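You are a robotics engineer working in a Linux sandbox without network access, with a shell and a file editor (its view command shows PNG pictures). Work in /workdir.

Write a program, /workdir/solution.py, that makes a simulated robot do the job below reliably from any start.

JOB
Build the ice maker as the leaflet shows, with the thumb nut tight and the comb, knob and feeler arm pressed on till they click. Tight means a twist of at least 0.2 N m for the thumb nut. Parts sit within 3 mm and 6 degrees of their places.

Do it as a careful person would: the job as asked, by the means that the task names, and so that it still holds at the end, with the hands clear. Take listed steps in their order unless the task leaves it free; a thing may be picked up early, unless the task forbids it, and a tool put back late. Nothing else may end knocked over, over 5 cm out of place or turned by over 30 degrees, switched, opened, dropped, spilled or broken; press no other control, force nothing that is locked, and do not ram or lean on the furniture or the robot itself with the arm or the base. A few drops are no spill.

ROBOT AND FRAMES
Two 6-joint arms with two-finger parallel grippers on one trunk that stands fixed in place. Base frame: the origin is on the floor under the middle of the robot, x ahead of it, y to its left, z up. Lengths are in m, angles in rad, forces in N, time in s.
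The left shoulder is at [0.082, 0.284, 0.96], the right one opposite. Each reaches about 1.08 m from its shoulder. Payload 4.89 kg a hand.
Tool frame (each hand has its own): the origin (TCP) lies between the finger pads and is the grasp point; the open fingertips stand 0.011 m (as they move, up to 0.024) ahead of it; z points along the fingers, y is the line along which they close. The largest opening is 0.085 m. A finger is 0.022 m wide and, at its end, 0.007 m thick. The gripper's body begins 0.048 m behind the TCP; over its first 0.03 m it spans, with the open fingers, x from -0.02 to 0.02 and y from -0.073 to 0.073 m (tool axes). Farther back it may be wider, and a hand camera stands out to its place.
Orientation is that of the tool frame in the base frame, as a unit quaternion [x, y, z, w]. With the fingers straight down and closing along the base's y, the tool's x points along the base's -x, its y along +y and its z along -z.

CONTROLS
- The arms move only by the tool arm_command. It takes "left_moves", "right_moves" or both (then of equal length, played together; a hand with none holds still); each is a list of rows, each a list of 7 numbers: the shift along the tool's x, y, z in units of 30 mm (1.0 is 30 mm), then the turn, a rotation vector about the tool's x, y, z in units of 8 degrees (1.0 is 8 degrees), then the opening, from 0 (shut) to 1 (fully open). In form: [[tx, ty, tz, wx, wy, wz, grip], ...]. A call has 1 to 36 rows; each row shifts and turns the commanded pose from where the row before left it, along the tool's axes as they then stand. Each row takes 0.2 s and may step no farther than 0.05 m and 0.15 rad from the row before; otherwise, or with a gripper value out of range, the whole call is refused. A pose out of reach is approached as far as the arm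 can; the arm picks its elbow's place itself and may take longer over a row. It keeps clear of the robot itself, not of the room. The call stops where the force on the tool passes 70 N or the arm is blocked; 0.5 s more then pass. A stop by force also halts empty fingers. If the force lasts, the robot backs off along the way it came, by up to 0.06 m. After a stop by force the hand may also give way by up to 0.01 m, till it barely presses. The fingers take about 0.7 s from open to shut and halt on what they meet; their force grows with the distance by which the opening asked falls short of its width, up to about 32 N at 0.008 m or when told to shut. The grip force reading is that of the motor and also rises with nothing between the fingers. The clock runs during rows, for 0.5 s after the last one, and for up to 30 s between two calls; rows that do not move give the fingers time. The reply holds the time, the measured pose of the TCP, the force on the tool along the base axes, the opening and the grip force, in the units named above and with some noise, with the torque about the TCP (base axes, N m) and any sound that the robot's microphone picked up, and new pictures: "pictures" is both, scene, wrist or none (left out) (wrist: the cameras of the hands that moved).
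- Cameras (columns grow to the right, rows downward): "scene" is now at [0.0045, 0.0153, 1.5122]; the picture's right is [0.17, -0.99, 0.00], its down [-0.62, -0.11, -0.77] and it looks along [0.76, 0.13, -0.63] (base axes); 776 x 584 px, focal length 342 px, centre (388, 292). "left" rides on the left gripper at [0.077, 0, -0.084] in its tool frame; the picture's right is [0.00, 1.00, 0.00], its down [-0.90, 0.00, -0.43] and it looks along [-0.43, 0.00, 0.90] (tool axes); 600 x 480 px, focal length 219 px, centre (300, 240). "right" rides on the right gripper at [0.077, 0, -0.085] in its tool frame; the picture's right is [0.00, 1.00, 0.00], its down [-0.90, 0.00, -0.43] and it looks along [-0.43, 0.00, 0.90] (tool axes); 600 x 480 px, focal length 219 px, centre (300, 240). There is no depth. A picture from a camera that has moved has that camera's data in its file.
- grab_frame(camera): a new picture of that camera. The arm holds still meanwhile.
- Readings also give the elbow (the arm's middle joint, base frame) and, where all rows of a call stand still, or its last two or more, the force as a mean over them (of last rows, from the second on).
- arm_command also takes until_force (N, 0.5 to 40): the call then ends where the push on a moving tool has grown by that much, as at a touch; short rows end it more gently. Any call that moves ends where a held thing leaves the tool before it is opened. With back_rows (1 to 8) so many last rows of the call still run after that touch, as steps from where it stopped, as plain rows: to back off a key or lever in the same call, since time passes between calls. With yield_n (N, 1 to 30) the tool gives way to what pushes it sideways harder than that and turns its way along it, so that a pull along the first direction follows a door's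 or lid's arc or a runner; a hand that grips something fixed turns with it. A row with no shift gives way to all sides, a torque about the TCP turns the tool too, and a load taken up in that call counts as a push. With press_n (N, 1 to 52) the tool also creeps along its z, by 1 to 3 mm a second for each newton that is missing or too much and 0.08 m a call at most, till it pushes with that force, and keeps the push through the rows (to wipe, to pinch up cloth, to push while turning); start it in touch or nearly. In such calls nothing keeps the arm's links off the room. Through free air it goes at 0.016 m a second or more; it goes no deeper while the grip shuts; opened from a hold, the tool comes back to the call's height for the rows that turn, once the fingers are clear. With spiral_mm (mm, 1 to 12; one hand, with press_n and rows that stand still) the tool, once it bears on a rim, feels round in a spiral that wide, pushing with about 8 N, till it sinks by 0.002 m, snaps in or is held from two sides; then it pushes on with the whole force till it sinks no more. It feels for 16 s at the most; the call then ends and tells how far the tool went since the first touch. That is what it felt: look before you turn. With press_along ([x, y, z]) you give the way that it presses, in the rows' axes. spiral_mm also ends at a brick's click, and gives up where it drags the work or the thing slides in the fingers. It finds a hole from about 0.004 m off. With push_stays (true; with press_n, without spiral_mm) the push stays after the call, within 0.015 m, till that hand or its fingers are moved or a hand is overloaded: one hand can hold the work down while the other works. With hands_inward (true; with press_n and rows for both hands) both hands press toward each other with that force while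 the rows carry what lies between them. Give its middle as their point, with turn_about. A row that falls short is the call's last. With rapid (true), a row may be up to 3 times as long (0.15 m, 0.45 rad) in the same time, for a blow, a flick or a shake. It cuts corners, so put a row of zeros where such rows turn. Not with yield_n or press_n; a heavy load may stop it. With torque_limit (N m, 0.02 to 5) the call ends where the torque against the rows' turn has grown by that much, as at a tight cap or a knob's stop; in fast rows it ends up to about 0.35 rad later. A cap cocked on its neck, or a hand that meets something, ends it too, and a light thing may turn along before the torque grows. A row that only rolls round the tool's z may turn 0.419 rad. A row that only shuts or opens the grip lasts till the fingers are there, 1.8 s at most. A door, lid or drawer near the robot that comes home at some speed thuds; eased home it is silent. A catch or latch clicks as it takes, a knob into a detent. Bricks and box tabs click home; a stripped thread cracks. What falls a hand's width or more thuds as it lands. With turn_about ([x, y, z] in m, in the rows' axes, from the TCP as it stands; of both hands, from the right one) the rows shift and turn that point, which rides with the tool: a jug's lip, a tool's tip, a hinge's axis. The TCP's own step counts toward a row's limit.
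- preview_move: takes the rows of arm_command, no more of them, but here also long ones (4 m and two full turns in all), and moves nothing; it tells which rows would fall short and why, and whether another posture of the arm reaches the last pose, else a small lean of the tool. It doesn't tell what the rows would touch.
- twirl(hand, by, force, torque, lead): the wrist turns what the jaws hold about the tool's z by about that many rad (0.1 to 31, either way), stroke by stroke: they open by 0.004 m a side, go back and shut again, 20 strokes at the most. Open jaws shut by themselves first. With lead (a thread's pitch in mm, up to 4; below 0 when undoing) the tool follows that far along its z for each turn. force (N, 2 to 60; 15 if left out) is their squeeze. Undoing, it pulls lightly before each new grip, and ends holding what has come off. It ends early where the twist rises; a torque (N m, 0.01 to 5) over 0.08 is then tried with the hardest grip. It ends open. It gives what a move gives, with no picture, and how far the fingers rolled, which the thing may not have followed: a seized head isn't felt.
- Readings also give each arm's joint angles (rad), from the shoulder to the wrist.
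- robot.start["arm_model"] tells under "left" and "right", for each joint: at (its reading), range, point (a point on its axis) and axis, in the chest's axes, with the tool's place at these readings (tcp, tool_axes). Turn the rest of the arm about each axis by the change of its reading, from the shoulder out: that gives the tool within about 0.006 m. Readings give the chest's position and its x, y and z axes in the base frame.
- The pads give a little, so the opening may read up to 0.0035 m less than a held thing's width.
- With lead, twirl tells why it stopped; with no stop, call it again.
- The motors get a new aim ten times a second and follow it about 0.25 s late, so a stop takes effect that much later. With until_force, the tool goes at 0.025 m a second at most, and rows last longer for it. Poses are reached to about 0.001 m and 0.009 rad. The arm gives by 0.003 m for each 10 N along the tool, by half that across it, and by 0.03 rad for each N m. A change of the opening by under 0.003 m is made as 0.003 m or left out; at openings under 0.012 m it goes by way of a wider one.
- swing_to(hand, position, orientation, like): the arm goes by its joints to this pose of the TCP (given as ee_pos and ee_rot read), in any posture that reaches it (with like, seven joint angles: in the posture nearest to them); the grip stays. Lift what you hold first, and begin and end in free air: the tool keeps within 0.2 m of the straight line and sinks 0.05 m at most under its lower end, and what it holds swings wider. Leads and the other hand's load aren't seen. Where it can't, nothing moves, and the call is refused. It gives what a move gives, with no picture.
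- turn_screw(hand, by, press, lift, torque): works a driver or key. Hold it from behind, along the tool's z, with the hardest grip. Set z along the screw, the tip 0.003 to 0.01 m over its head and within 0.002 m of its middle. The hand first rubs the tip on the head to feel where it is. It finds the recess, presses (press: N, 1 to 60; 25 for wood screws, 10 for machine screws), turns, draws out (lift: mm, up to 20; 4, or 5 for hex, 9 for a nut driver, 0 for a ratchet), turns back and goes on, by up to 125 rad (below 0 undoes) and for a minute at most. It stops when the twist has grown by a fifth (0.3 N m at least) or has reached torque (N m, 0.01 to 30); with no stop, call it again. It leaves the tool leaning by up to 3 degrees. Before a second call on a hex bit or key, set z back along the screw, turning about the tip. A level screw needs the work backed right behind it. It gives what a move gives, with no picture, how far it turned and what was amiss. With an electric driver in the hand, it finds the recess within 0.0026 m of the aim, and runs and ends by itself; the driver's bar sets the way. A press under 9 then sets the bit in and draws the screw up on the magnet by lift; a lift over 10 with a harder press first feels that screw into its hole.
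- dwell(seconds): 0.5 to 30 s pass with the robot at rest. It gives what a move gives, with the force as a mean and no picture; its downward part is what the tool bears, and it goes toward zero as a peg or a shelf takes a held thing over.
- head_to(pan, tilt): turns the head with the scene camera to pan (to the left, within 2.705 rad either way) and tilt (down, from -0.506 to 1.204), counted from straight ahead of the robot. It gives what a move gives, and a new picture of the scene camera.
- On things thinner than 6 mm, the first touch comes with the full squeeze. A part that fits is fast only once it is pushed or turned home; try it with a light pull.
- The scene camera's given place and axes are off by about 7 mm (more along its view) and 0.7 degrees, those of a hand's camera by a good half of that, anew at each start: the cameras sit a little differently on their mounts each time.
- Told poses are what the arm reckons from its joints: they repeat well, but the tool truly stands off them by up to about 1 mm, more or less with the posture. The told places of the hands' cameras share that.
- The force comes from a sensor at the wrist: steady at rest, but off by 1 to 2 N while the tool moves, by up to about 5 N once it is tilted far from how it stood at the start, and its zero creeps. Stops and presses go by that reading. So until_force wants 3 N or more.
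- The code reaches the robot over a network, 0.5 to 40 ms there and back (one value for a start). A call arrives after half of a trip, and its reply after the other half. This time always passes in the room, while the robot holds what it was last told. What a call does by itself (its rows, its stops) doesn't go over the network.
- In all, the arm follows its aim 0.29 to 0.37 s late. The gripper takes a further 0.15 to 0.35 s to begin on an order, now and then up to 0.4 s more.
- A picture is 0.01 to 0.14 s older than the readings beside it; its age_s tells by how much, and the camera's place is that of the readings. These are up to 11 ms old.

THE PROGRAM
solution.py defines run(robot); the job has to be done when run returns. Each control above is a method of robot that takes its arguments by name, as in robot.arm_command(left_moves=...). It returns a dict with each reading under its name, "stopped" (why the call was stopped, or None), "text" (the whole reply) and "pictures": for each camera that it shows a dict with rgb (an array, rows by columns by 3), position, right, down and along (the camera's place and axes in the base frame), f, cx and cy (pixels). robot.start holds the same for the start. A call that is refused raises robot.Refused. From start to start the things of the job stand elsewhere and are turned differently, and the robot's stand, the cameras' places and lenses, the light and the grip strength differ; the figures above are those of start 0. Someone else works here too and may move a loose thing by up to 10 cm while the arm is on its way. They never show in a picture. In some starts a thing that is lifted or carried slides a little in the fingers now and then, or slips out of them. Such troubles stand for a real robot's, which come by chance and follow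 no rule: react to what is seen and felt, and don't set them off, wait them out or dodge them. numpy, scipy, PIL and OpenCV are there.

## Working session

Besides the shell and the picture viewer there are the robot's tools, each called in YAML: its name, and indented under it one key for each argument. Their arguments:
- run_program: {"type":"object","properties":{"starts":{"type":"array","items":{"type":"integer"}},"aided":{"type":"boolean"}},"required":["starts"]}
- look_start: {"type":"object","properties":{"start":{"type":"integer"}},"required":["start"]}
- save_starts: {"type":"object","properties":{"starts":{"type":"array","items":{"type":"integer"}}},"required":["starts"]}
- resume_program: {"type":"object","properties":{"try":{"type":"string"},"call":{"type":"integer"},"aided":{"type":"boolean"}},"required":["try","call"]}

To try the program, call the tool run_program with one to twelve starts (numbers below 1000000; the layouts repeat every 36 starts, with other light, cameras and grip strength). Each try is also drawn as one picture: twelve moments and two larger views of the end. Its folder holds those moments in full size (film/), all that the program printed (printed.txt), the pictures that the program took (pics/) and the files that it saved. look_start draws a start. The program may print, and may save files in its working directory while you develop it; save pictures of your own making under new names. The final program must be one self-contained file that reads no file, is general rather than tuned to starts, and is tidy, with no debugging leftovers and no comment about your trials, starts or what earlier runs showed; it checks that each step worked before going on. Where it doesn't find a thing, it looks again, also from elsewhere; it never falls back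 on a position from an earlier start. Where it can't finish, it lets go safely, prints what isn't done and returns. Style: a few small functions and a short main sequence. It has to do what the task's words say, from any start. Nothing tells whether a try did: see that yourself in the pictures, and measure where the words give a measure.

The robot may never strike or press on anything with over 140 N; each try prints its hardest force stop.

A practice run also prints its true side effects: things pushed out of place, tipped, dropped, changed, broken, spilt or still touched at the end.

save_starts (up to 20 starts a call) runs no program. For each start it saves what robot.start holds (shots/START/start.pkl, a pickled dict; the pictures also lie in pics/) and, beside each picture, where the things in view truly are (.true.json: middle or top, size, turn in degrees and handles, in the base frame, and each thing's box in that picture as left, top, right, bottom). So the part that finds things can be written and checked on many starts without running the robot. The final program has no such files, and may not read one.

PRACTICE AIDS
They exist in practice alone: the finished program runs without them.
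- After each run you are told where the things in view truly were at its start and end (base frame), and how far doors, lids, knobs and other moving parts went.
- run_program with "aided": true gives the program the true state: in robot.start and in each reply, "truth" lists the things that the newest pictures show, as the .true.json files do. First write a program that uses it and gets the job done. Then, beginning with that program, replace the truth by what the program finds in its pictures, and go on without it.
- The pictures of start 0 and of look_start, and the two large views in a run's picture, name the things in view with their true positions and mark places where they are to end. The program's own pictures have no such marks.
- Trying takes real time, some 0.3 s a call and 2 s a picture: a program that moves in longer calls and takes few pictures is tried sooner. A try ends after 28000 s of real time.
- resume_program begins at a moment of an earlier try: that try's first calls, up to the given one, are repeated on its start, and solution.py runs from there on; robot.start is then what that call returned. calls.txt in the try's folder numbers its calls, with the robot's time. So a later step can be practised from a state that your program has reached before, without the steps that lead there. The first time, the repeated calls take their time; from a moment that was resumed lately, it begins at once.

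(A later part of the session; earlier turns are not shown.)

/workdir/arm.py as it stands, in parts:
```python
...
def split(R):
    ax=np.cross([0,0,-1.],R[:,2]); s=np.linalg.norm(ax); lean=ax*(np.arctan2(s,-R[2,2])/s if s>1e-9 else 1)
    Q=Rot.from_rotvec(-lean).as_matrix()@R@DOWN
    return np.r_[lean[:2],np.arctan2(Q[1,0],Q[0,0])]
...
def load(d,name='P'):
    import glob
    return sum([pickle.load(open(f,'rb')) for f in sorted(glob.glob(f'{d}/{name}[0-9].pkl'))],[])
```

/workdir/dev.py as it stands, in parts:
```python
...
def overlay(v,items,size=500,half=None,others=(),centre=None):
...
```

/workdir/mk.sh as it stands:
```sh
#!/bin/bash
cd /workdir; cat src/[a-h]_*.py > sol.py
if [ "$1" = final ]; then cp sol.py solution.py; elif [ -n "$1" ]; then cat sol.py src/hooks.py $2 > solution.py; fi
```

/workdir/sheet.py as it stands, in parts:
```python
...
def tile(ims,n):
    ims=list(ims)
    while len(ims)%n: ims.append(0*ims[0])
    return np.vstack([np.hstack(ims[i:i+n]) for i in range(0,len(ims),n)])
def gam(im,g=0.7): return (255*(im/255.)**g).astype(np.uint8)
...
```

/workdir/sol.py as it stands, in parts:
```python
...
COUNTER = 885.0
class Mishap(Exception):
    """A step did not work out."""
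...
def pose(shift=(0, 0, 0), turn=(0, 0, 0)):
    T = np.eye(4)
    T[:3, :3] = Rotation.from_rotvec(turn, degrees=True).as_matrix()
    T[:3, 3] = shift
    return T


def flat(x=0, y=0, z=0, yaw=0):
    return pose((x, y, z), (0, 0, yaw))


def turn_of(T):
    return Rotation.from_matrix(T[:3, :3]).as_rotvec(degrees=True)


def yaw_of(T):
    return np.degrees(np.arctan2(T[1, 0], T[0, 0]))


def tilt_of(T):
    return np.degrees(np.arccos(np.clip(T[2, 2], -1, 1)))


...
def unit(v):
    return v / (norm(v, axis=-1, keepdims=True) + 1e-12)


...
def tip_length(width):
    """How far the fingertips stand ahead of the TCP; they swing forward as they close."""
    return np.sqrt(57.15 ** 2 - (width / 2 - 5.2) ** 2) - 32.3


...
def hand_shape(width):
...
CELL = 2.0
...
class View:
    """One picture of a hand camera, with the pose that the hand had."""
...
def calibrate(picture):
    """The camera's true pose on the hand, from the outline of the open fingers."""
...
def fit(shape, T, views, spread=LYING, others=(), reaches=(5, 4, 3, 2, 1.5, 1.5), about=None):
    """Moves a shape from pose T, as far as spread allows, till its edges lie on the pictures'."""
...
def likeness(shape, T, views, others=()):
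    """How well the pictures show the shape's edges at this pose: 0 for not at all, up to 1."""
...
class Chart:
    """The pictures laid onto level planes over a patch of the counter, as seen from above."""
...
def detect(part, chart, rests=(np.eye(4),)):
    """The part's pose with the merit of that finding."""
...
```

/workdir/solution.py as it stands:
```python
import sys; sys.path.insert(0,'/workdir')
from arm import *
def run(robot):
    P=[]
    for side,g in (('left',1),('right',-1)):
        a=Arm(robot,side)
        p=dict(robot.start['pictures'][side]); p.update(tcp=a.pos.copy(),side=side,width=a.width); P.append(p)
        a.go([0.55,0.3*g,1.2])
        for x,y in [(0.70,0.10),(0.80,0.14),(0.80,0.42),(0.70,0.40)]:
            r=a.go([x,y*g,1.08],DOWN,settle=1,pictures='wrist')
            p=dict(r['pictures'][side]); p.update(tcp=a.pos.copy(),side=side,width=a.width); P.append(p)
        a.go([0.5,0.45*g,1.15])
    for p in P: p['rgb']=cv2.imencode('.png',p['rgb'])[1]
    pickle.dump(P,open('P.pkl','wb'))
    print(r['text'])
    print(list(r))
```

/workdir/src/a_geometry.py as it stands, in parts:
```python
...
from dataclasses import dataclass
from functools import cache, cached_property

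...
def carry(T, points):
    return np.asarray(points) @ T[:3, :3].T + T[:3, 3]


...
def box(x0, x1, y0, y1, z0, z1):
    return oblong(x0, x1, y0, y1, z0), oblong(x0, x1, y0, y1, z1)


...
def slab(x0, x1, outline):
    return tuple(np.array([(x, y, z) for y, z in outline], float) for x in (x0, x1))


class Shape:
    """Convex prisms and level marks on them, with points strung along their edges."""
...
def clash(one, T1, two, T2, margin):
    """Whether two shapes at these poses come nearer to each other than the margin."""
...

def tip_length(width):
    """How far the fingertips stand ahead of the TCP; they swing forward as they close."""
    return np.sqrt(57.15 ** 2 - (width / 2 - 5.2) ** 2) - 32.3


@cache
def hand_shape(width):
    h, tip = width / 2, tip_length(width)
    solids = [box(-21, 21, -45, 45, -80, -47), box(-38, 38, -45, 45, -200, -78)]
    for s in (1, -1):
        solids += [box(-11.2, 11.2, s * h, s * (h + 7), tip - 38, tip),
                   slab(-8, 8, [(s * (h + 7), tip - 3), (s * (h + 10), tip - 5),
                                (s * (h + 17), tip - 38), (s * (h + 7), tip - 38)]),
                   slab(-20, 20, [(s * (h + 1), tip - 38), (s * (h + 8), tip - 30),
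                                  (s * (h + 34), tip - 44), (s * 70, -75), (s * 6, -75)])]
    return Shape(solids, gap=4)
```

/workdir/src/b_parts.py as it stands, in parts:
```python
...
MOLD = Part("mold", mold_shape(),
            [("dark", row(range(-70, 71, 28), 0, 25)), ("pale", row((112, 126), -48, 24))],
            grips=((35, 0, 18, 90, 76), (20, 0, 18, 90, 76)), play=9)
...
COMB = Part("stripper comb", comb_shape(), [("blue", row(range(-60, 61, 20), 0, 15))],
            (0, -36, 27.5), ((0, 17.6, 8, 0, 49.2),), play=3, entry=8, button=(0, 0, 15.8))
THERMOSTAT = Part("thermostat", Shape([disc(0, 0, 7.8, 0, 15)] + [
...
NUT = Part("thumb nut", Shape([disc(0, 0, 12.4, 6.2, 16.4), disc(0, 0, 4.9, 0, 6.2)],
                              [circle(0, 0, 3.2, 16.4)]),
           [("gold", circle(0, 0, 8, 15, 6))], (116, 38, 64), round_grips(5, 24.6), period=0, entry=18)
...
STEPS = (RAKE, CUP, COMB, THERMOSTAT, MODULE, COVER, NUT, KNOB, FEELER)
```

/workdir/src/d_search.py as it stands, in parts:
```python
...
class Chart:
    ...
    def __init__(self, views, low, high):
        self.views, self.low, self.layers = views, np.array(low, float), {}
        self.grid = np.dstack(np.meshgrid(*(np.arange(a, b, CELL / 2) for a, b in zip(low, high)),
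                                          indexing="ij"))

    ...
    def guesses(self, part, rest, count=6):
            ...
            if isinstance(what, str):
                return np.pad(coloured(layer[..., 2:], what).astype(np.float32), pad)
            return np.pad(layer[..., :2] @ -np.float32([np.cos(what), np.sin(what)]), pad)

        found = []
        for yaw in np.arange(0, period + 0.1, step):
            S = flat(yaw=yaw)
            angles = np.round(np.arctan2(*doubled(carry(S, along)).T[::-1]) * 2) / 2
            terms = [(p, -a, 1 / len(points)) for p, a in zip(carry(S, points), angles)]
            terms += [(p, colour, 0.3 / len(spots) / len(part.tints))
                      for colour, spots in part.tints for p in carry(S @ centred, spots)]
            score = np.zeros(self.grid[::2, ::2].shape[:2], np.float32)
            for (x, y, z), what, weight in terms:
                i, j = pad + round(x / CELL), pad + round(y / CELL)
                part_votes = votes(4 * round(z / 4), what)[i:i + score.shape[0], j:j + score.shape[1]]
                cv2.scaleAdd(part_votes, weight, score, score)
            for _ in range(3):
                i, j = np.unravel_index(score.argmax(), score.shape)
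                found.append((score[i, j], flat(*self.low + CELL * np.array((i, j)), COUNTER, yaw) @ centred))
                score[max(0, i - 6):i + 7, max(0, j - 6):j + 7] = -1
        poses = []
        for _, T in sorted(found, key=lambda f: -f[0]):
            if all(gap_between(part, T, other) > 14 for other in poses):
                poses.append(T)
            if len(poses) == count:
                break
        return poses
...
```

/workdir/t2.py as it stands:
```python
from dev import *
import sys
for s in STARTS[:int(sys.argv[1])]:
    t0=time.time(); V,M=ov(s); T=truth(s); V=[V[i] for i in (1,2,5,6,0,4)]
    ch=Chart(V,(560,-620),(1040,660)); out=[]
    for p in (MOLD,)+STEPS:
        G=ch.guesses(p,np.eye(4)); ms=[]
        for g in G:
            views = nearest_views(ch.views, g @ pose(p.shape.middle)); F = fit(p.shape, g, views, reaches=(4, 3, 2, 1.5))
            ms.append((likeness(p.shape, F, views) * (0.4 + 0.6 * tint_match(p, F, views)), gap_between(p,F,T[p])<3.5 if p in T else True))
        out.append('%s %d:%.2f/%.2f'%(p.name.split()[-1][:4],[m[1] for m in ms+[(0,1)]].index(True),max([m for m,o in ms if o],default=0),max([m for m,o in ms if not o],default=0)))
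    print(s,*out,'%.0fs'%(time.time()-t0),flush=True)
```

```bash
cd /workdir && python3 - <<'E'
s=open('src/d_search.py').read()
s=s.replace('''np.dstack(np.meshgrid(*(np.arange(a, b, CELL / 2) for a, b in zip(low, high)),
                                          indexing="ij"))''','''np.dstack(np.meshgrid(*(np.arange(a, b, CELL / 2) for a, b in zip(low, high))))''')
s=s.replace("(p, -a, 1","(p, a, 1").replace("i, j = pad + round(x / CELL), pad + round(y / CELL)","i, j = pad + round(y / CELL), pad + round(x / CELL)").replace("np.array((i, j))","np.array((j, i))")
open('src/d_search.py','w').write(s)
E
./mk.sh; time python3 t2.py 12
```

```text
37 mold 0:0.71/0.33 rake 0:0.42/0.06 cup 0:0.64/0.50 comb 0:0.65/0.53 ther 0:0.41/0.31 modu 0:0.78/0.14 cove 0:0.84/0.33 nut 0:0.70/0.18 knob 0:0.88/0.26 arm 0:0.72/0.54 19s
39 mold 0:0.75/0.32 rake 0:0.55/0.21 cup 0:0.75/0.59 comb 0:0.79/0.68 ther 0:0.47/0.16 modu 0:0.68/0.17 cove 0:0.83/0.25 nut 0:0.85/0.26 knob 0:0.90/0.29 arm 0:0.75/0.52 18s
41 mold 0:0.77/0.33 rake 0:0.58/0.20 cup 0:0.71/0.53 comb 0:0.79/0.59 ther 0:0.51/0.14 modu 0:0.84/0.26 cove 0:0.91/0.36 nut 0:0.86/0.24 knob 0:0.88/0.30 arm 0:0.75/0.53 17s
42 mold 0:0.70/0.27 rake 0:0.43/0.14 cup 0:0.67/0.49 comb 0:0.77/0.59 ther 0:0.45/0.25 modu 0:0.70/0.17 cove 0:0.87/0.39 nut 0:0.91/0.20 knob 0:0.88/0.32 arm 0:0.71/0.55 16s
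48 mold 0:0.75/0.29 rake 0:0.64/0.14 cup 0:0.73/0.57 comb 0:0.82/0.69 ther 0:0.43/0.14 modu 0:0.72/0.20 cove 0:0.87/0.26 nut 0:0.43/0.18 knob 0:0.90/0.24 arm 0:0.71/0.53 15s
51 mold 0:0.70/0.34 rake 0:0.46/0.15 cup 0:0.70/0.55 comb 0:0.78/0.59 ther 0:0.39/0.00 modu 0:0.65/0.28 cove 0:0.75/0.25 nut 0:0.87/0.19 knob 0:0.87/0.31 arm 0:0.71/0.49 14s
56 mold 0:0.75/0.42 rake 0:0.45/0.07 cup 0:0.63/0.49 comb 0:0.77/0.60 ther 0:0.52/0.40 modu 0:0.75/0.23 cove 0:0.89/0.40 nut 0:0.80/0.18 knob 0:0.87/0.29 arm 0:0.70/0.54 18s
60 mold 0:0.73/0.37 rake 0:0.56/0.15 cup 0:0.80/0.64 comb 0:0.81/0.69 ther 0:0.45/0.15 modu 0:0.70/0.21 cove 0:0.89/0.29 nut 0:0.90/0.22 knob 0:0.90/0.32 arm 0:0.76/0.58 17s
63 mold 0:0.73/0.37 rake 1:0.41/0.14 cup 0:0.57/0.42 comb 0:0.77/0.64 ther 0:0.43/0.13 modu 0:0.73/0.21 cove 0:0.83/0.37 nut 0:0.85/0.24 knob 0:0.83/0.30 arm 0:0.78/0.54 18s
65 mold 0:0.73/0.32 rake 0:0.45/0.06 cup 0:0.71/0.60 comb 0:0.75/0.63 ther 0:0.54/0.25 modu 6:0.00/0.11 cove 0:0.92/0.32 nut 0:0.88/0.28 knob 0:0.86/0.28 arm 0:0.73/0.39 17s
67 mold 0:0.73/0.33 rake 0:0.51/0.10 cup 0:0.62/0.52 comb 0:0.74/0.59 ther 0:0.54/0.14 modu 0:0.75/0.18 cove 0:0.77/0.27 nut 0:0.88/0.23 knob 0:0.90/0.30 arm 0:0.69/0.50 18s
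70 mold 0:0.71/0.31 rake 0:0.39/0.16 cup 0:0.62/0.50 comb 0:0.72/0.56 ther 0:0.47/0.34 modu 0:0.73/0.24 cove 0:0.86/0.33 nut 0:0.91/0.23 knob 0:0.89/0.34 arm 0:0.72/0.50 18s
real	3m24.157s
user	3m44.597s
sys	0m4.185s
```

```bash
cd /workdir && python3 -c "
import pickle
d=pickle.load(open('shots/0/start.pkl','rb'))
m=d['arm_model']
for s in ('left','right'):
    print({k:v for k,v in m[s].items() if k!='joints'} if isinstance(m[s],dict) else None)
    for j in m[s]['joints']: print(j)
"
cat > src/e_arm.py <<'E'


# ---------------------------------------------------------------- the arms

DOWN = pose(turn=(0, 180, 0))
HIGH = COUNTER + 100        # whatever travels passes above this


def leaned(T, lean):
    """The pose turned about its own origin by a rotation vector in the base's axes."""
    return pose(T[:3, 3], lean) @ pose(turn=turn_of(T))


def raised(T, by):
    return pose((0, 0, by)) @ T


class Arm:
    def __init__(self, robot, side):
        self.robot, self.side = robot, side
        self.sign = 1 if side == "left" else -1
        self.shoulder = np.array([60, 420 * self.sign, 960])
        self.mount = calibrate(robot.start["pictures"][side])
        self.opening, self.clicked = 85.0, False
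        self.note(robot.start)

    def note(self, reply):
        turn = Rotation.from_quat(reply[self.side + "_ee_rot"]).as_rotvec(degrees=True)
        self.tool = pose(1000 * np.array(reply[self.side + "_ee_pos"]), turn)
        self.width = 1000 * reply[self.side + "_width"]
        self.force = np.array(reply[self.side + "_ft_force"])
        self.clicked |= "click" in reply["text"]
        return reply

    def posture(self, T):
        """Spare reach at this tool pose, and the heading of the plane in which the arm bends."""
        wrist = T[:3, 3] - 242 * T[:3, 2] - self.shoulder
        heading = np.arctan2(wrist[1], wrist[0]) + self.sign * np.arcsin(134 / norm(wrist[:2]))
        ahead = np.array([np.cos(heading), np.sin(heading), 0])
        end = wrist - 100 * unit(np.cross(T[:3, 2], np.cross((0, 0, 1), ahead)))
        return 817 - np.hypot(end @ ahead, end[2]), np.degrees(heading)

    def angles(self, T):
        """The tool's lean about the base's x and y, and its yaw as the wrist has to wind it."""
        lean = unit(np.cross((0, 0, -1), T[:3, 2])) * tilt_of(T @ DOWN)
        heading = self.posture(T)[1]
        yaw = yaw_of(leaned(T, -lean) @ DOWN)
        return np.r_[lean[:2], heading + (yaw - heading + 180) % 360 - 180]

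    def reaches(self, T, spare=6):
        left, heading = self.posture(T)
        return left > spare and abs(self.angles(T)[2] - heading) < 160

    def stretched(self, T):
        """The pose, leaned outward as far as is needed to reach it."""
        outward = unit(np.cross(T[:3, 3] - self.shoulder, (0, 0, 1)))
        for _ in range(20):
            if self.posture(T)[0] > 8:
                break
            T = leaned(T, 2 * outward)
        return T

    def command(self, rows, **options):
        rows = [[*map(float, r), self.opening / 85] for r in rows]
        for i in range(0, len(rows), 36):
            reply = self.note(self.robot.arm_command(**{self.side + "_moves": rows[i:i + 36]}, **options))
            if reply["stopped"]:
                break
        return reply

    def move(self, *way, step=40.0, **options):
        """Goes in straight lines through these poses; tells whether it was stopped."""
        rows, T = [], self.tool
        for goal in way:
            ends = [np.r_[P[:3, 3], self.angles(P)] for P in (T, goal)]
            change = ends[1] - ends[0]
            count = int(max(norm(change[:3]) / step, norm(change[3:]) / 7.5)) + 1
            for x in np.linspace(*ends, count + 1)[1:]:
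                after = pose(x[:3], (*x[3:5], 0)) @ flat(yaw=x[5]) @ DOWN
                rows.append(np.r_[(inv(T) @ after)[:3, 3] / 30, turn_of(inv(T) @ after) / 8])
                T = after
        return self.command(rows, **options)["stopped"]

    def go(self, *way, **options):
        """Moves through what should be free air."""
        stopped = self.move(*way, **options)
        if stopped or norm(self.tool[:3, 3] - way[-1][:3, 3]) > 20:
            raise Mishap(f"the {self.side} arm did not get through ({stopped})")

    def settle(self, goal, within=0.35):
        """Corrects till the joints, which stick a little, have the tool at the goal."""
        self.go(goal, step=15)
        for _ in range(8):
            miss = inv(goal) @ self.tool
            if norm(miss[:2, 3]) < within and abs(miss[2, 3]) < 1 and norm(turn_of(miss)) < within:
                break
            self.go(self.tool @ pose(-0.7 * miss[:3, 3], -0.7 * turn_of(miss)))

    def set_opening(self, width):
        self.opening = min(85.0, width)
        self.command(np.zeros((1, 6)))

    def look(self):
        picture = self.command(np.zeros((1, 6)), pictures="wrist")["pictures"][self.side]
        return View(picture, self.tool[:3, 3], self.mount, self.width)
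E
cat > src/hooks.py <<'E'


# ======================================================================= DEV HOOKS
import pickle, time, sys
np.set_printoptions(suppress=True, linewidth=220, precision=2)
LOGF = open('log.txt', 'w'); NV = [0]; NCALL = [0]
def log(*a): print(*a, file=LOGF, flush=True)
KNOWN = ('stopped', 'text', 'time', 'pictures', 'truth', 'arm_model')
_note = Arm.note
def note(self, r):
    _note(self, r); NCALL[0] += 1
    extra = {k: v for k, v in r.items() if k not in KNOWN and not k.startswith(('left', 'right', 'chest', 'head'))}
    head = r['text'].split('time:')[0].strip()
    log('   ', self.side[0], r['time'], self.tool[:3, 3].round(1), self.angles(self.tool).round(1), 'w%.1f/%.0f' % (self.width, r[self.side + '_grasp_force']), 'F', self.force, 'T', r[self.side + '_torque'], r['stopped'] or '', extra or '', head)
    return r
Arm.note = note
_vinit = View.__init__
def vinit(self, picture, tcp, mount, width):
    _vinit(self, picture, tcp, mount, width); self.n = NV[0]; NV[0] += 1
    p = dict(picture); p['rgb'] = cv2.imencode('.png', p['rgb'])[1]
    with open('views%d.pkl' % (self.n // 60), 'ab') as f: pickle.dump((p, np.array(tcp), mount, width), f)
    log('  view', self.n)
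View.__init__ = vinit
def show(T): return np.r_[T[:3, 3], turn_of(T)].round(2)
E
cat >> dev.py <<'E'
def views(run):
    V=[]
    for fn in sorted(glob.glob(f'/workdir/runs/{run}/views*.pkl')):
        f=open(fn,'rb')
        while True:
            try: p,tcp,m,w=pickle.load(f)
            except EOFError: break
            p['rgb']=cv2.imdecode(p['rgb'],1); V.append(View(p,tcp,m,w))
    return V
E
cat > x1.py <<'E'
def run(robot):
    a, b = Arm(robot, 'left'), Arm(robot, 'right')
    a.go(flat(560, 60, 1100, -90) @ DOWN @ pose(turn=(0, 0, 0)))
    a.go(flat(560, 60, 1100, 90) @ DOWN)
    b.go(flat(560, -200, 1120, 90) @ DOWN)
    b.go(pose((560, -60, 1060), (55, 0, 0)) @ flat(yaw=90) @ DOWN)
    for w in (85, 52, 25, 0):
        a.set_opening(w); b.look()
    a.go(flat(560, 90, 1100, 0) @ DOWN); b.look()
    b.go(flat(500, -350, 1150, 0) @ DOWN)
    for w in (0, 25, 52, 85):
        a.set_opening(w); a.go(flat(640, 520, 920) @ DOWN); a.move(flat(640, 520, 885) @ DOWN, step=1.5, until_force=4)
        a.note(robot.dwell(seconds=0.5)); log('tip', w, a.width, a.tool[2, 3] - 885, tip_length(a.width)); a.go(flat(640, 520, 920) @ DOWN)
E
./mk.sh dev x1.py
```

```text
{'at': [-0.16214, -0.17541, 0.0, 1.51215, 1.33745, 1.57167, -0.16214], 'range': [[-2.96706, 2.96706], [-1.65806, 1.95477], [0.0, 0.0], [0.03491, 2.86234], [-1.15192, 4.76475], [-2.96706, 2.96706], [-3.05433, 3.05433]], 'point': [[0.06, 0.42, 0.0], [0.0823, 0.2838, 0.0], [0.0823, 0.2838, 0.0], [-0.012, 0.4011, 0.4185], [0.3643, 0.4627, 0.5094], [0.3848, 0.3373, 0.5094], [0.4835, 0.3536, 0.4094]], 'axis': [[0.0, 0.0, -1.0], [-0.1614, 0.9869, 0.0], [0.0, 0.0, 0.0], [-0.1614, 0.9869, 0.0], [0.1614, -0.9869, 0.0], [0.9869, 0.1614, 0.0006], [-0.0004, -0.0009, 1.0]], 'slides': [False, False, False, False, False, False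, False], 'tcp': [0.4836, 0.3537, 0.2674], 'tool_axes': [[-1.0, 0.0001, -0.0004], [0.0001, 1.0, 0.0009], [0.0004, 0.0009, -1.0]]}Traceback (most recent call last):
  File "<string>", line 7, in <module>
    for j in m[s]['joints']: print(j)
             ~~~~^^^^^^^^^^
KeyError: 'joints'
```

run_program:
  starts: [0]
  aided: true

```text
start 0: the program ran to its end; ended at 63 s after 35 calls; force stops 0; side effects: none; picture: runs/010_start0/film.png
truly, at the start (base frame, m): ejector rake middle [0.716, 0.378, 0.9], turned 158.0 degrees; fill cup middle [0.636, 0.039, 0.908], turned 102.0 degrees; mold thermostat middle [0.841, 0.334, 0.893], turned 44.0 degrees; drive module middle [0.853, -0.094, 0.91], turned 21.0 degrees; head cover middle [0.782, -0.269, 0.905], turned -66.0 degrees; stripper comb middle [0.718, 0.553, 0.893], turned -129.0 degrees; thumb nut middle [0.659, -0.107, 0.893], turned 66.0 degrees; size knob middle [0.76, -0.059, 0.892], turned -51.0 degrees; feeler arm middle [0.663, 0.171, 0.894], turned -92.0 degrees
truly, at the end (base frame, m): ejector rake middle [0.716, 0.378, 0.9], turned 158.0 degrees; fill cup middle [0.636, 0.039, 0.908], turned 102.0 degrees; mold thermostat middle [0.841, 0.334, 0.893], turned 44.0 degrees; drive module middle [0.853, -0.094, 0.91], turned 21.0 degrees; head cover middle [0.782, -0.269, 0.905], turned -66.0 degrees; stripper comb middle [0.718, 0.553, 0.893], turned -129.0 degrees; thumb nut middle [0.659, -0.107, 0.893], turned 66.0 degrees; size knob middle [0.76, -0.059, 0.892], turned -51.0 degrees; feeler arm middle [0.663, 0.171, 0.894], turned -92.0 degrees; bread roll middle [0.87, 0.56, 0.908]; bread roll middle [0.95, 0.44, 0.908]; sandwich press switch middle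 [0.829, 0.85, 0.913], turned to -7.0 degrees (shut -7.0, open 7.0); ice mold middle [0.774, 0.121, 0.926], turned -90.0 degrees
truly, parts that move: sandwich press switch turns from -7 (shut) to 7 (open) degrees: -7 at the start, -7 to -7 on the way, -7 at the end
```

```bash
cd /workdir && tail -22 runs/010_start0/log.txt | cut -c1-200; python3 -c "
from dev import *
V=views('010_start0')
cv2.imwrite('v/a.jpg',tile([cv2.resize(gam(v.rgb.astype(np.uint8)[:340,120:480][::-1,::-1,::-1],.5),None,fx=1.6,fy=1.6,interpolation=cv2.INTER_CUBIC) for v in V[2:7]],3))
"
```

```text
    l 38.3 [641.8 520.8 908.4] [ 0.3 -0.  -0.3] w0.0/23 F [-0.2  0.2  1.4] T [0.0, -0.05, 0.02] stopped in row 12 (left hand): the force on the tool changed by as much as was asked; the commanded pose
    l 39.3 [641.7 520.8 908.4] [ 0.3 -0.  -0.3] w0.0/23 F [-0.1  0.3  1.1] T [-0.04, -0.03, 0.02]   
tip 0 0.0 23.399999999999977 24.612937896404546
    l 40.2 [639.6 520.3 919.6] [-0.2 -0.1  0.2] w0.0/23 F [ 0.1  0.  -0.1] T [0.0, 0.0, -0.02]   
    l 41.5 [639.5 520.2 919.7] [-0.2 -0.1  0.2] w24.7/0 F [ 0.  -0.1  0. ] T [0.02, -0.01, -0.02]   
    l 42.3 [640.5 519.4 919.6] [-0.2 -0.1  0.2] w24.7/0 F [-0.2 -0.3  0.1] T [0.05, -0.03, -0.01]   
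    l 45.2 [640.6 519.5 908.3] [ 0.2 -0.  -0.2] w24.7/0 F [-0.3  0.2  1.4] T [-0.03, -0.08, 0.01] stopped in row 12 (left hand): the force on the tool changed by as much as was asked; the commanded po
    l 46.2 [640.6 519.4 908.3] [ 0.2 -0.  -0.2] w24.7/0 F [-0.1  0.1  0.8] T [-0.01, -0.03, 0.03]   
tip 25 24.7 23.299999999999955 24.400970009339346
    l 47.1 [639.3 520.2 919.9] [ 0.2 -0.  -0.2] w24.7/0 F [-0.1  0.   0.1] T [0.01, -0.02, -0.01]   
    l 48.7 [639.3 520.2 919.9] [ 0.2 -0.  -0.2] w52.1/0 F [ 0.  -0.1  0.2] T [0.03, -0.01, -0.01]   
    l 49.6 [639.9 520.7 919.9] [-0.3 -0.1  0.3] w52.1/0 F [ 0.  -0.2  0.2] T [0.03, -0.01, -0.01]   
    l 52.7 [640.5 519.9 905.4] [-0.2 -0.1  0.3] w52.1/0 F [-0.2  0.   1.3] T [0.0, -0.01, 0.01] stopped in row 13 (left hand): the force on the tool changed by as much as was asked; the commanded pose
    l 53.8 [640.5 520.  905.5] [-0.3 -0.1  0.3] w52.1/0 F [0.1 0.1 0.8] T [-0.02, -0.01, 0.01]   
tip 52 52.1 20.5 20.910901138770427
    l 54.6 [639.3 519.6 919.3] [ 0.2 -0.  -0.2] w52.1/0 F [-0.2 -0.3  0. ] T [0.04, -0.04, -0.01]   
    l 56.1 [639.4 519.5 919.6] [ 0.2 -0.  -0.2] w84.7/0 F [-0.2  0.   0.1] T [0.01, -0.04, -0.02]   
    l 57.0 [640.1 520.7 919.4] [ 0.2 -0.  -0.2] w84.7/0 F [-0.7 -0.2  0.2] T [0.04, -0.11, -0.01]   
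    l 61.4 [640.6 520.7 895.7] [-0.1  0.2  0.2] w85.1/1 F [ 0.1 -0.1  1.4] T [0.05, 0.01, 0.02] stopped in row 20 (left hand): the force on the tool changed by as much as was asked; the commanded pose
    l 62.4 [640.6 520.7 895.8] [-0.2  0.2  0.2] w85.1/0 F [ 0.  -0.1  1.3] T [0.04, -0.01, 0.02]   
tip 85 85.1 10.800000000000068 10.956213426512505
    l 63.3 [639.6 519.1 919.7] [-0.1 -0.1  0.2] w84.7/0 F [-0.2  0.3 -0.4] T [-0.04, -0.04, 0.01]   
```

View /workdir/v/a.jpg

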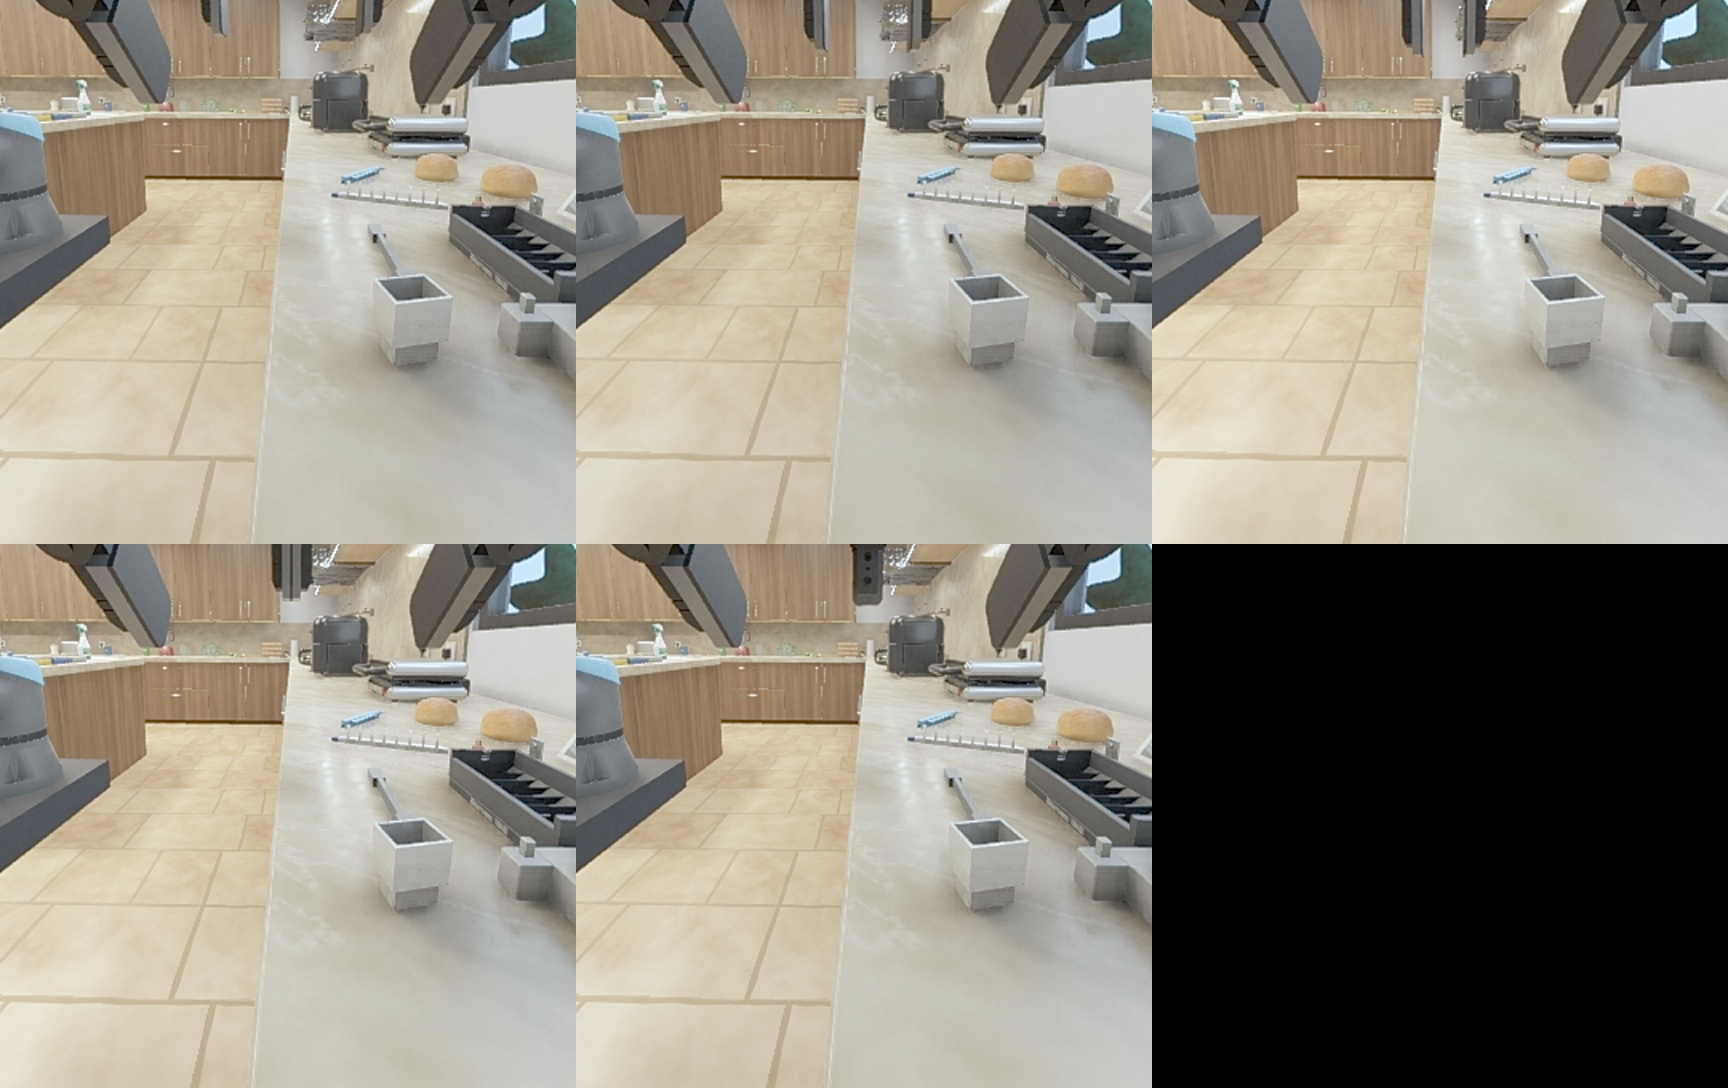

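```bash
cd /workdir && grep stopped runs/010_start0/log.txt | head -1 | cut -c100-600; python3 -c "
from dev import *
V=views('010_start0'); ims=[]
for v,w,A in zip(V[2:7],(85,52,25,0,0),[flat(560,60,1100,90)@DOWN]*4+[flat(560,90,1100,0)@DOWN]):
    im=overlay(v,[(hand_shape(w),A)],size=560,half=75,centre=A[:3,3]+(0,0,35)); ims.append(im)
cv2.imwrite('v/a.jpg',tile(ims,3))
"
```

```text
pped in row 12 (left hand): the force on the tool changed by as much as was asked; the commanded pose now lies on the row's line, as far along as the tool got {'stopped in row 12 (left hand)': "the force on the tool changed by as much as was asked; the commanded pose now lies on the row's line, as far along as the tool got"} 
```

View /workdir/v/a.jpg

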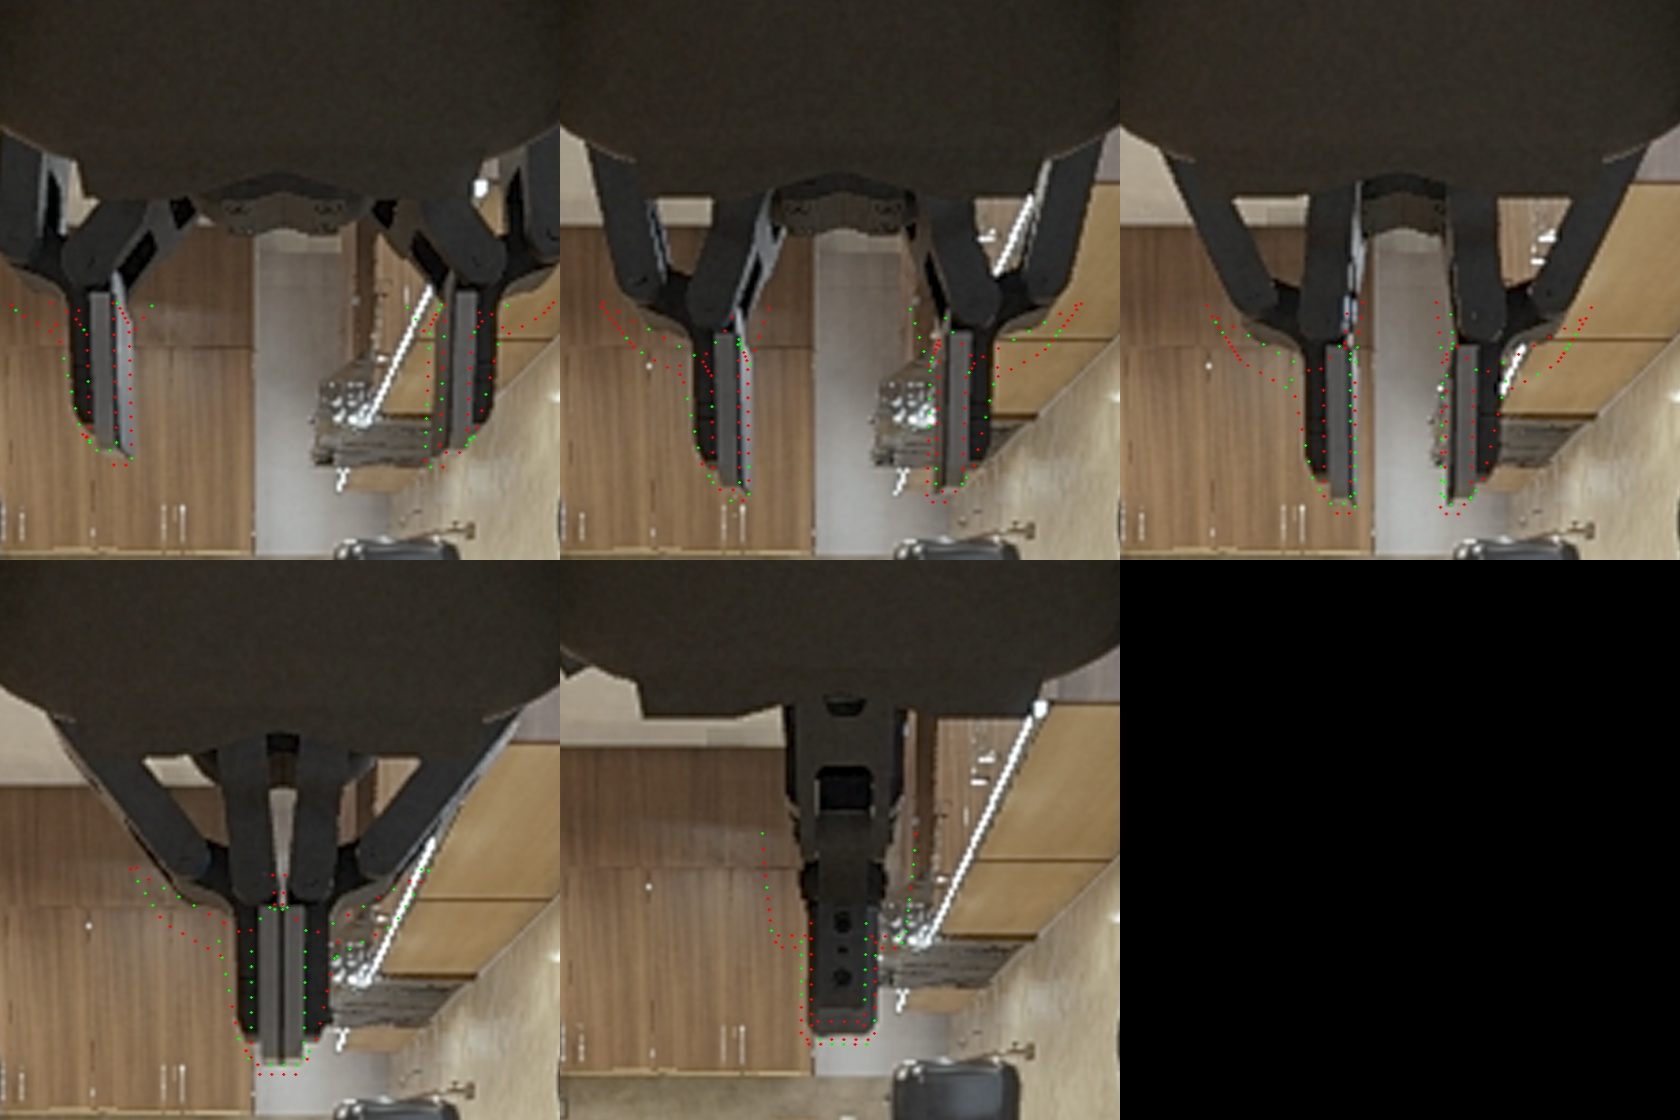

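```bash
cd /workdir && python3 - <<'E'
s=open('src/a_geometry.py').read()
a=s.index('def tip_length')
s=s[:a]+'''def tip_length(width):
    """How far the fingertips stand ahead of the TCP; they swing forward as they close."""
    return np.sqrt(57 ** 2 - (width / 2 - 6.3) ** 2) - 33.2


@cache
def hand_shape(width):
    h, tip = width / 2, tip_length(width)
    solids = [box(-21, 21, -45, 45, -80, -47), box(-38, 38, -45, 45, -200, -78)]
    for s in (1, -1):
        solids += [box(-11.2, 11.2, s * h, s * (h + 6.7), tip - 38, tip),
                   box(-8.5, 8.5, s * (h + 6.7), s * (h + 13.5), tip - 38, tip - 5.5),
                   slab(-19, 19, [(s * (h - 1), tip - 37), (s * (h + 15), tip - 36),
                                  (s * (h + 33), tip - 46), (s * 70, -78), (s * 4, -78)])]
    return Shape(solids, gap=3)
'''
open('src/a_geometry.py','w').write(s)
s=open('src/b_parts.py').read()
s=s.replace("((0, 17.6, 8, 0, 49.2),), play=3","((0, 17.8, 11.6, 0, 49.2), (0, 9, 3, 90, 29.7)), play=3")
open('src/b_parts.py','w').write(s)
E
cat > src/f_plan.py <<'E'


# ---------------------------------------------------------------- choosing grips and places

@dataclass
class Hold:
    """One way for one arm to hold a part."""
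    arm: Arm
    tool: np.ndarray    # in the part's frame
    width: float
    opening: float
    cost: float


def backed(T, by):
    return T @ pose((0, 0, -by))


def twins(part, T):
    """The poses in which the part looks the same as at T."""
    return [T @ flat(yaw=yaw) for yaw in range(0, 360, part.period or 15)]


def nearest_twin(part, T, like):
    yaw = yaw_of(inv(T) @ like)
    return T @ flat(yaw=part.period * round(yaw / part.period) if part.period else yaw)


def holds_of(part, arms, leans=(0,)):
    for arm, (rank, (x, y, z, yaw, width)), flip, lean in product(
            arms, enumerate(part.grips), (0, 180), leans):
        tips = flat(x, y, z + 9 * abs(np.sin(np.radians(lean))), yaw + flip + 90)
        tool = backed(tips @ DOWN @ pose(turn=(0, lean, 0)), tip_length(width))
        yield Hold(arm, tool, width, min(85, width + part.play),
                   10 * abs(lean) + (60 * rank if part.period == 360 else 0))


def in_reach(hold, T, rise=25):
    return all(hold.arm.reaches(backed(T @ hold.tool, by)) for by in (0, rise))


def strain(hold, T):
    """Grows as the hand turns its camera away from the robot and as the arm reaches out."""
    tool = T @ hold.tool
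    return abs(hold.arm.angles(tool)[2]) + max(0, 60 - hold.arm.posture(tool)[0])


def has_room(hold, T, things, margin):
    hand = hand_shape(round(hold.opening))
    return not any(clash(hand, T @ hold.tool, shape, S, margin) for shape, S in things)
E
sed -i 's/^from functools import cache, cached_property/from functools import cache, cached_property\nfrom itertools import product/' src/a_geometry.py
cat > src/g_bench.py <<'E'


# ---------------------------------------------------------------- the work

HELD = (2, 0.2, 2, 0.4, 3, 0.4)     # how far a part may have slid in the fingers, in the tool's axes


class Bench:
    def __init__(self, robot):
        self.robot = robot
        self.arms = [Arm(robot, side) for side in ("left", "right")]
        self.where = {}     # poses of the mold and the loose parts
        self.built = {}     # poses of the parts that are in, in the mold's frame

    def things(self, *but):
        poses = self.where | {part: self.where[MOLD] @ T for part, T in self.built.items()}
        return [(part.shape, T) for part, T in poses.items() if part not in but]

    def goal_of(self, part):
        return self.where[MOLD] @ pose(part.place)

    def rise(self, arm, hang=24):
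        top = backed(arm.tool, max(0, HIGH + hang - arm.tool[2, 3]))
        return [backed(arm.tool, min(25, top[2, 3] - arm.tool[2, 3])), arm.stretched(top)]

    def travel(self, arm, goal, hang=24):
        """Brings the hand over the goal; hang is how far it or its load reaches below the TCP."""
        for other in self.arms:
            aside = flat(520, 480 * other.sign, 1080) @ DOWN
            if other is not arm and other.tool[1, 3] * other.sign < 460:
                other.go(*self.rise(other), aside)
        arm.go(*self.rise(arm, hang), arm.stretched(backed(goal, max(0, HIGH + hang - goal[2, 3]))))

    def survey(self):
        views = []
        for arm in self.arms:
            for x, y in ((820, 400), (760, 270), (830, 130)):
                self.travel(arm, flat(x, y * arm.sign, 1075) @ DOWN)
                views.append(arm.look())
        chart = Chart(views, (540, -660), (1060, 680))
        for part in (MOLD, *STEPS):
            merit, self.where[part] = detect(part, chart)
            log(part.name, round(merit, 2), show(self.where[part]))

    def plan(self, part):
        T = self.where[part]
        ways = [(hold.cost + strain(hold, T) + strain(hold, goal), hold, goal)
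                for hold in holds_of(part, self.arms) if in_reach(hold, T)
                for goal in twins(part, self.goal_of(part)) if in_reach(hold, goal, part.entry + 5)]
        for _, hold, goal in sorted(ways, key=lambda way: way[0]):
            if has_room(hold, T, self.things(part), 2) and has_room(hold, goal, self.things(part), 0):
                return hold, goal

    def pick(self, part, hold):
        arm, T = hold.arm, self.where[part]
        self.travel(arm, T @ hold.tool)
        views = [arm.look()]
        merit, found = detect(part, Chart(views, T[:2, 3] - 170, T[:2, 3] + 170))
        log('local', merit, show(inv(T) @ found))
        T = nearest_twin(part, found, T)
        clear = (carry(T, part.shape.corners)[:, 2].max() + 6
                 - carry(T @ hold.tool, (0, 0, tip_length(hold.width)))[2])
        arm.opening = hold.opening
        arm.go(backed(T @ hold.tool, clear))
        views.append(arm.look())
        T = nearest_twin(part, fit(part.shape, T, views, others=self.things(part)), T)
        log('close', likeness(part.shape, T, views[1:]), show(inv(self.where[part]) @ T), show(T))
        self.where[part] = T
        T = flat(*T[:3, 3], yaw_of(T))
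        arm.settle(backed(T @ hold.tool, clear))
        arm.move(T @ hold.tool, step=3, until_force=5)
        arm.set_opening(0)
        log('width', arm.width, hold.width)
        held = inv(arm.tool) @ T
        return held

    def measure(self, arm, part, held):
        view = arm.look()
        T = fit(part.shape, view.tool @ held, [view], HELD, about=backed(view.tool, -20),
                reaches=(6, 4, 3, 2, 1.5, 1.5))
        others = self.things(MOLD, part) + [(part.shape, T)]
        M = fit(MOLD.shape, self.where[MOLD], [view], others=others)
        log('held', round(likeness(part.shape, T, [view]), 2), show(inv(view.tool @ held) @ T), 'mold',
            round(likeness(MOLD.shape, M, [view], others), 2), show(inv(self.where[MOLD]) @ M), show(M))
        self.where[MOLD] = M
        return inv(view.tool) @ T

    def insert(self, part, hold, goal, held):
        arm, seat = hold.arm, inv(self.where[MOLD]) @ goal
        self.travel(arm, goal @ hold.tool, hang=carry(held, part.shape.corners)[:, 2].max())
        held = self.measure(arm, part, held)
        arm.go(raised(self.where[MOLD] @ seat, part.entry + 5) @ inv(held))
        held = self.measure(arm, part, held)
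        goal = self.where[MOLD] @ seat
        arm.settle(raised(goal, part.entry + 3) @ inv(held))
        arm.move(raised(goal, -3) @ inv(held), step=1.5, until_force=6)
        log('seat', show(inv(goal) @ arm.tool @ held))
        return goal, held

    def let_go(self, part, hold):
        arm = hold.arm
        arm.set_opening(hold.opening)
        arm.go(*self.rise(arm), step=15)
        arm.set_opening(85)
        view = arm.look()
        goal = self.goal_of(part)
        T = fit(part.shape, nearest_twin(part, goal, arm.tool @ inv(hold.tool)), [view], (3, 3, 5, 5, 5, 5), self.things(part))
        M = fit(MOLD.shape, self.where[MOLD], [view], others=self.things(MOLD, part) + [(part.shape, T)])
        log('placed', part.name, likeness(part.shape, T, [view], self.things(part)), show(inv(M) @ T))
        self.where[MOLD] = M
        self.built[part] = pose(part.place)
        del self.where[part]
E
cat > x2.py <<'E'
def run(robot):
    b = Bench(robot); b.survey()
    for part in STEPS:
        log('=====', part.name, NCALL[0] - 2)
        plan = b.plan(part)
        if not plan: log('no plan'); continue
        hold, goal = plan; arm = hold.arm
        held = b.pick(part, hold)
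        goal, held = b.insert(part, hold, goal, held)
        if part.button:
            for f in (10, 20, 30):
                arm.command(np.zeros((8, 6)), press_n=f); log('press', f, show(inv(goal) @ arm.tool @ held), arm.clicked)
                if arm.clicked: break
            arm.clicked = False
        if part is NUT:
            for i in range(4):
                r = arm.note(robot.twirl(hand=arm.side, by=25, lead=1.0, torque=0.3)); log(r['text'].split('left_ee')[0], r['text'].split('head pan')[1], show(inv(goal) @ arm.tool @ held))
                if r['stopped']: break
        b.let_go(part, hold)
E
./mk.sh dev x2.py; python3 -c "import sol"
```

```text
(no output)
```

run_program:
  starts: [0]
  aided: true

```text
start 0: the program ran to its end; ended at 538 s after 234 calls; force stops 0; side effects: none; picture: runs/011_start0/film.png
truly, at the start (base frame, m): ejector rake middle [0.716, 0.378, 0.9], turned 158.0 degrees; fill cup middle [0.636, 0.039, 0.908], turned 102.0 degrees; mold thermostat middle [0.841, 0.334, 0.893], turned 44.0 degrees; drive module middle [0.853, -0.094, 0.91], turned 21.0 degrees; head cover middle [0.782, -0.269, 0.905], turned -66.0 degrees; stripper comb middle [0.718, 0.553, 0.893], turned -129.0 degrees; thumb nut middle [0.659, -0.107, 0.893], turned 66.0 degrees; size knob middle [0.76, -0.059, 0.892], turned -51.0 degrees; feeler arm middle [0.663, 0.171, 0.894], turned -92.0 degrees
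truly, at the end (base frame, m): ejector rake middle [0.786, 0.129, 0.934], turned -90.0 degrees; fill cup middle [0.786, 0.229, 0.928], turned -90.0 degrees; head cover middle [0.786, 0.019, 0.931], turned -90.0 degrees; stripper comb middle [0.76, 0.135, 0.922], turned -90.0 degrees; thumb nut middle [0.825, 0.019, 0.96], turned 50.0 degrees; size knob middle [0.779, 0.015, 0.959], turned -105.0 degrees; feeler arm middle [0.663, 0.171, 0.894], turned -92.0 degrees; ice mold middle [0.775, 0.12, 0.926], turned -90.0 degrees; leaflet middle [1.027, 0.103, 1.018], turned -95.0 degrees; snake plant middle [1.06, -0.25, 1.135], turned 90.0 degrees; start relay middle [0.943, -0.551, 1.025], turned -90.0 degrees; door switch middle [0.939, -0.554, 0.966], turned -89.0 degrees
truly, parts that move: relay drawer slides from 0 (shut) to 110 (open) mm: 0 at the start, 0 to 0 on the way, 0 at the end; door switch drawer slides from 0 (shut) to 110 (open) mm: 0 at the start, 0 to 0 on the way, 0 at the end; union drawer slides from 0 (shut) to 110 (open) mm: 0 at the start, 0 to 0 on the way, 0 at the end; overload drawer slides from 0 (shut) to 110 (open) mm: -0 at the start, -0 to -0 on the way, -0 at the end
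```

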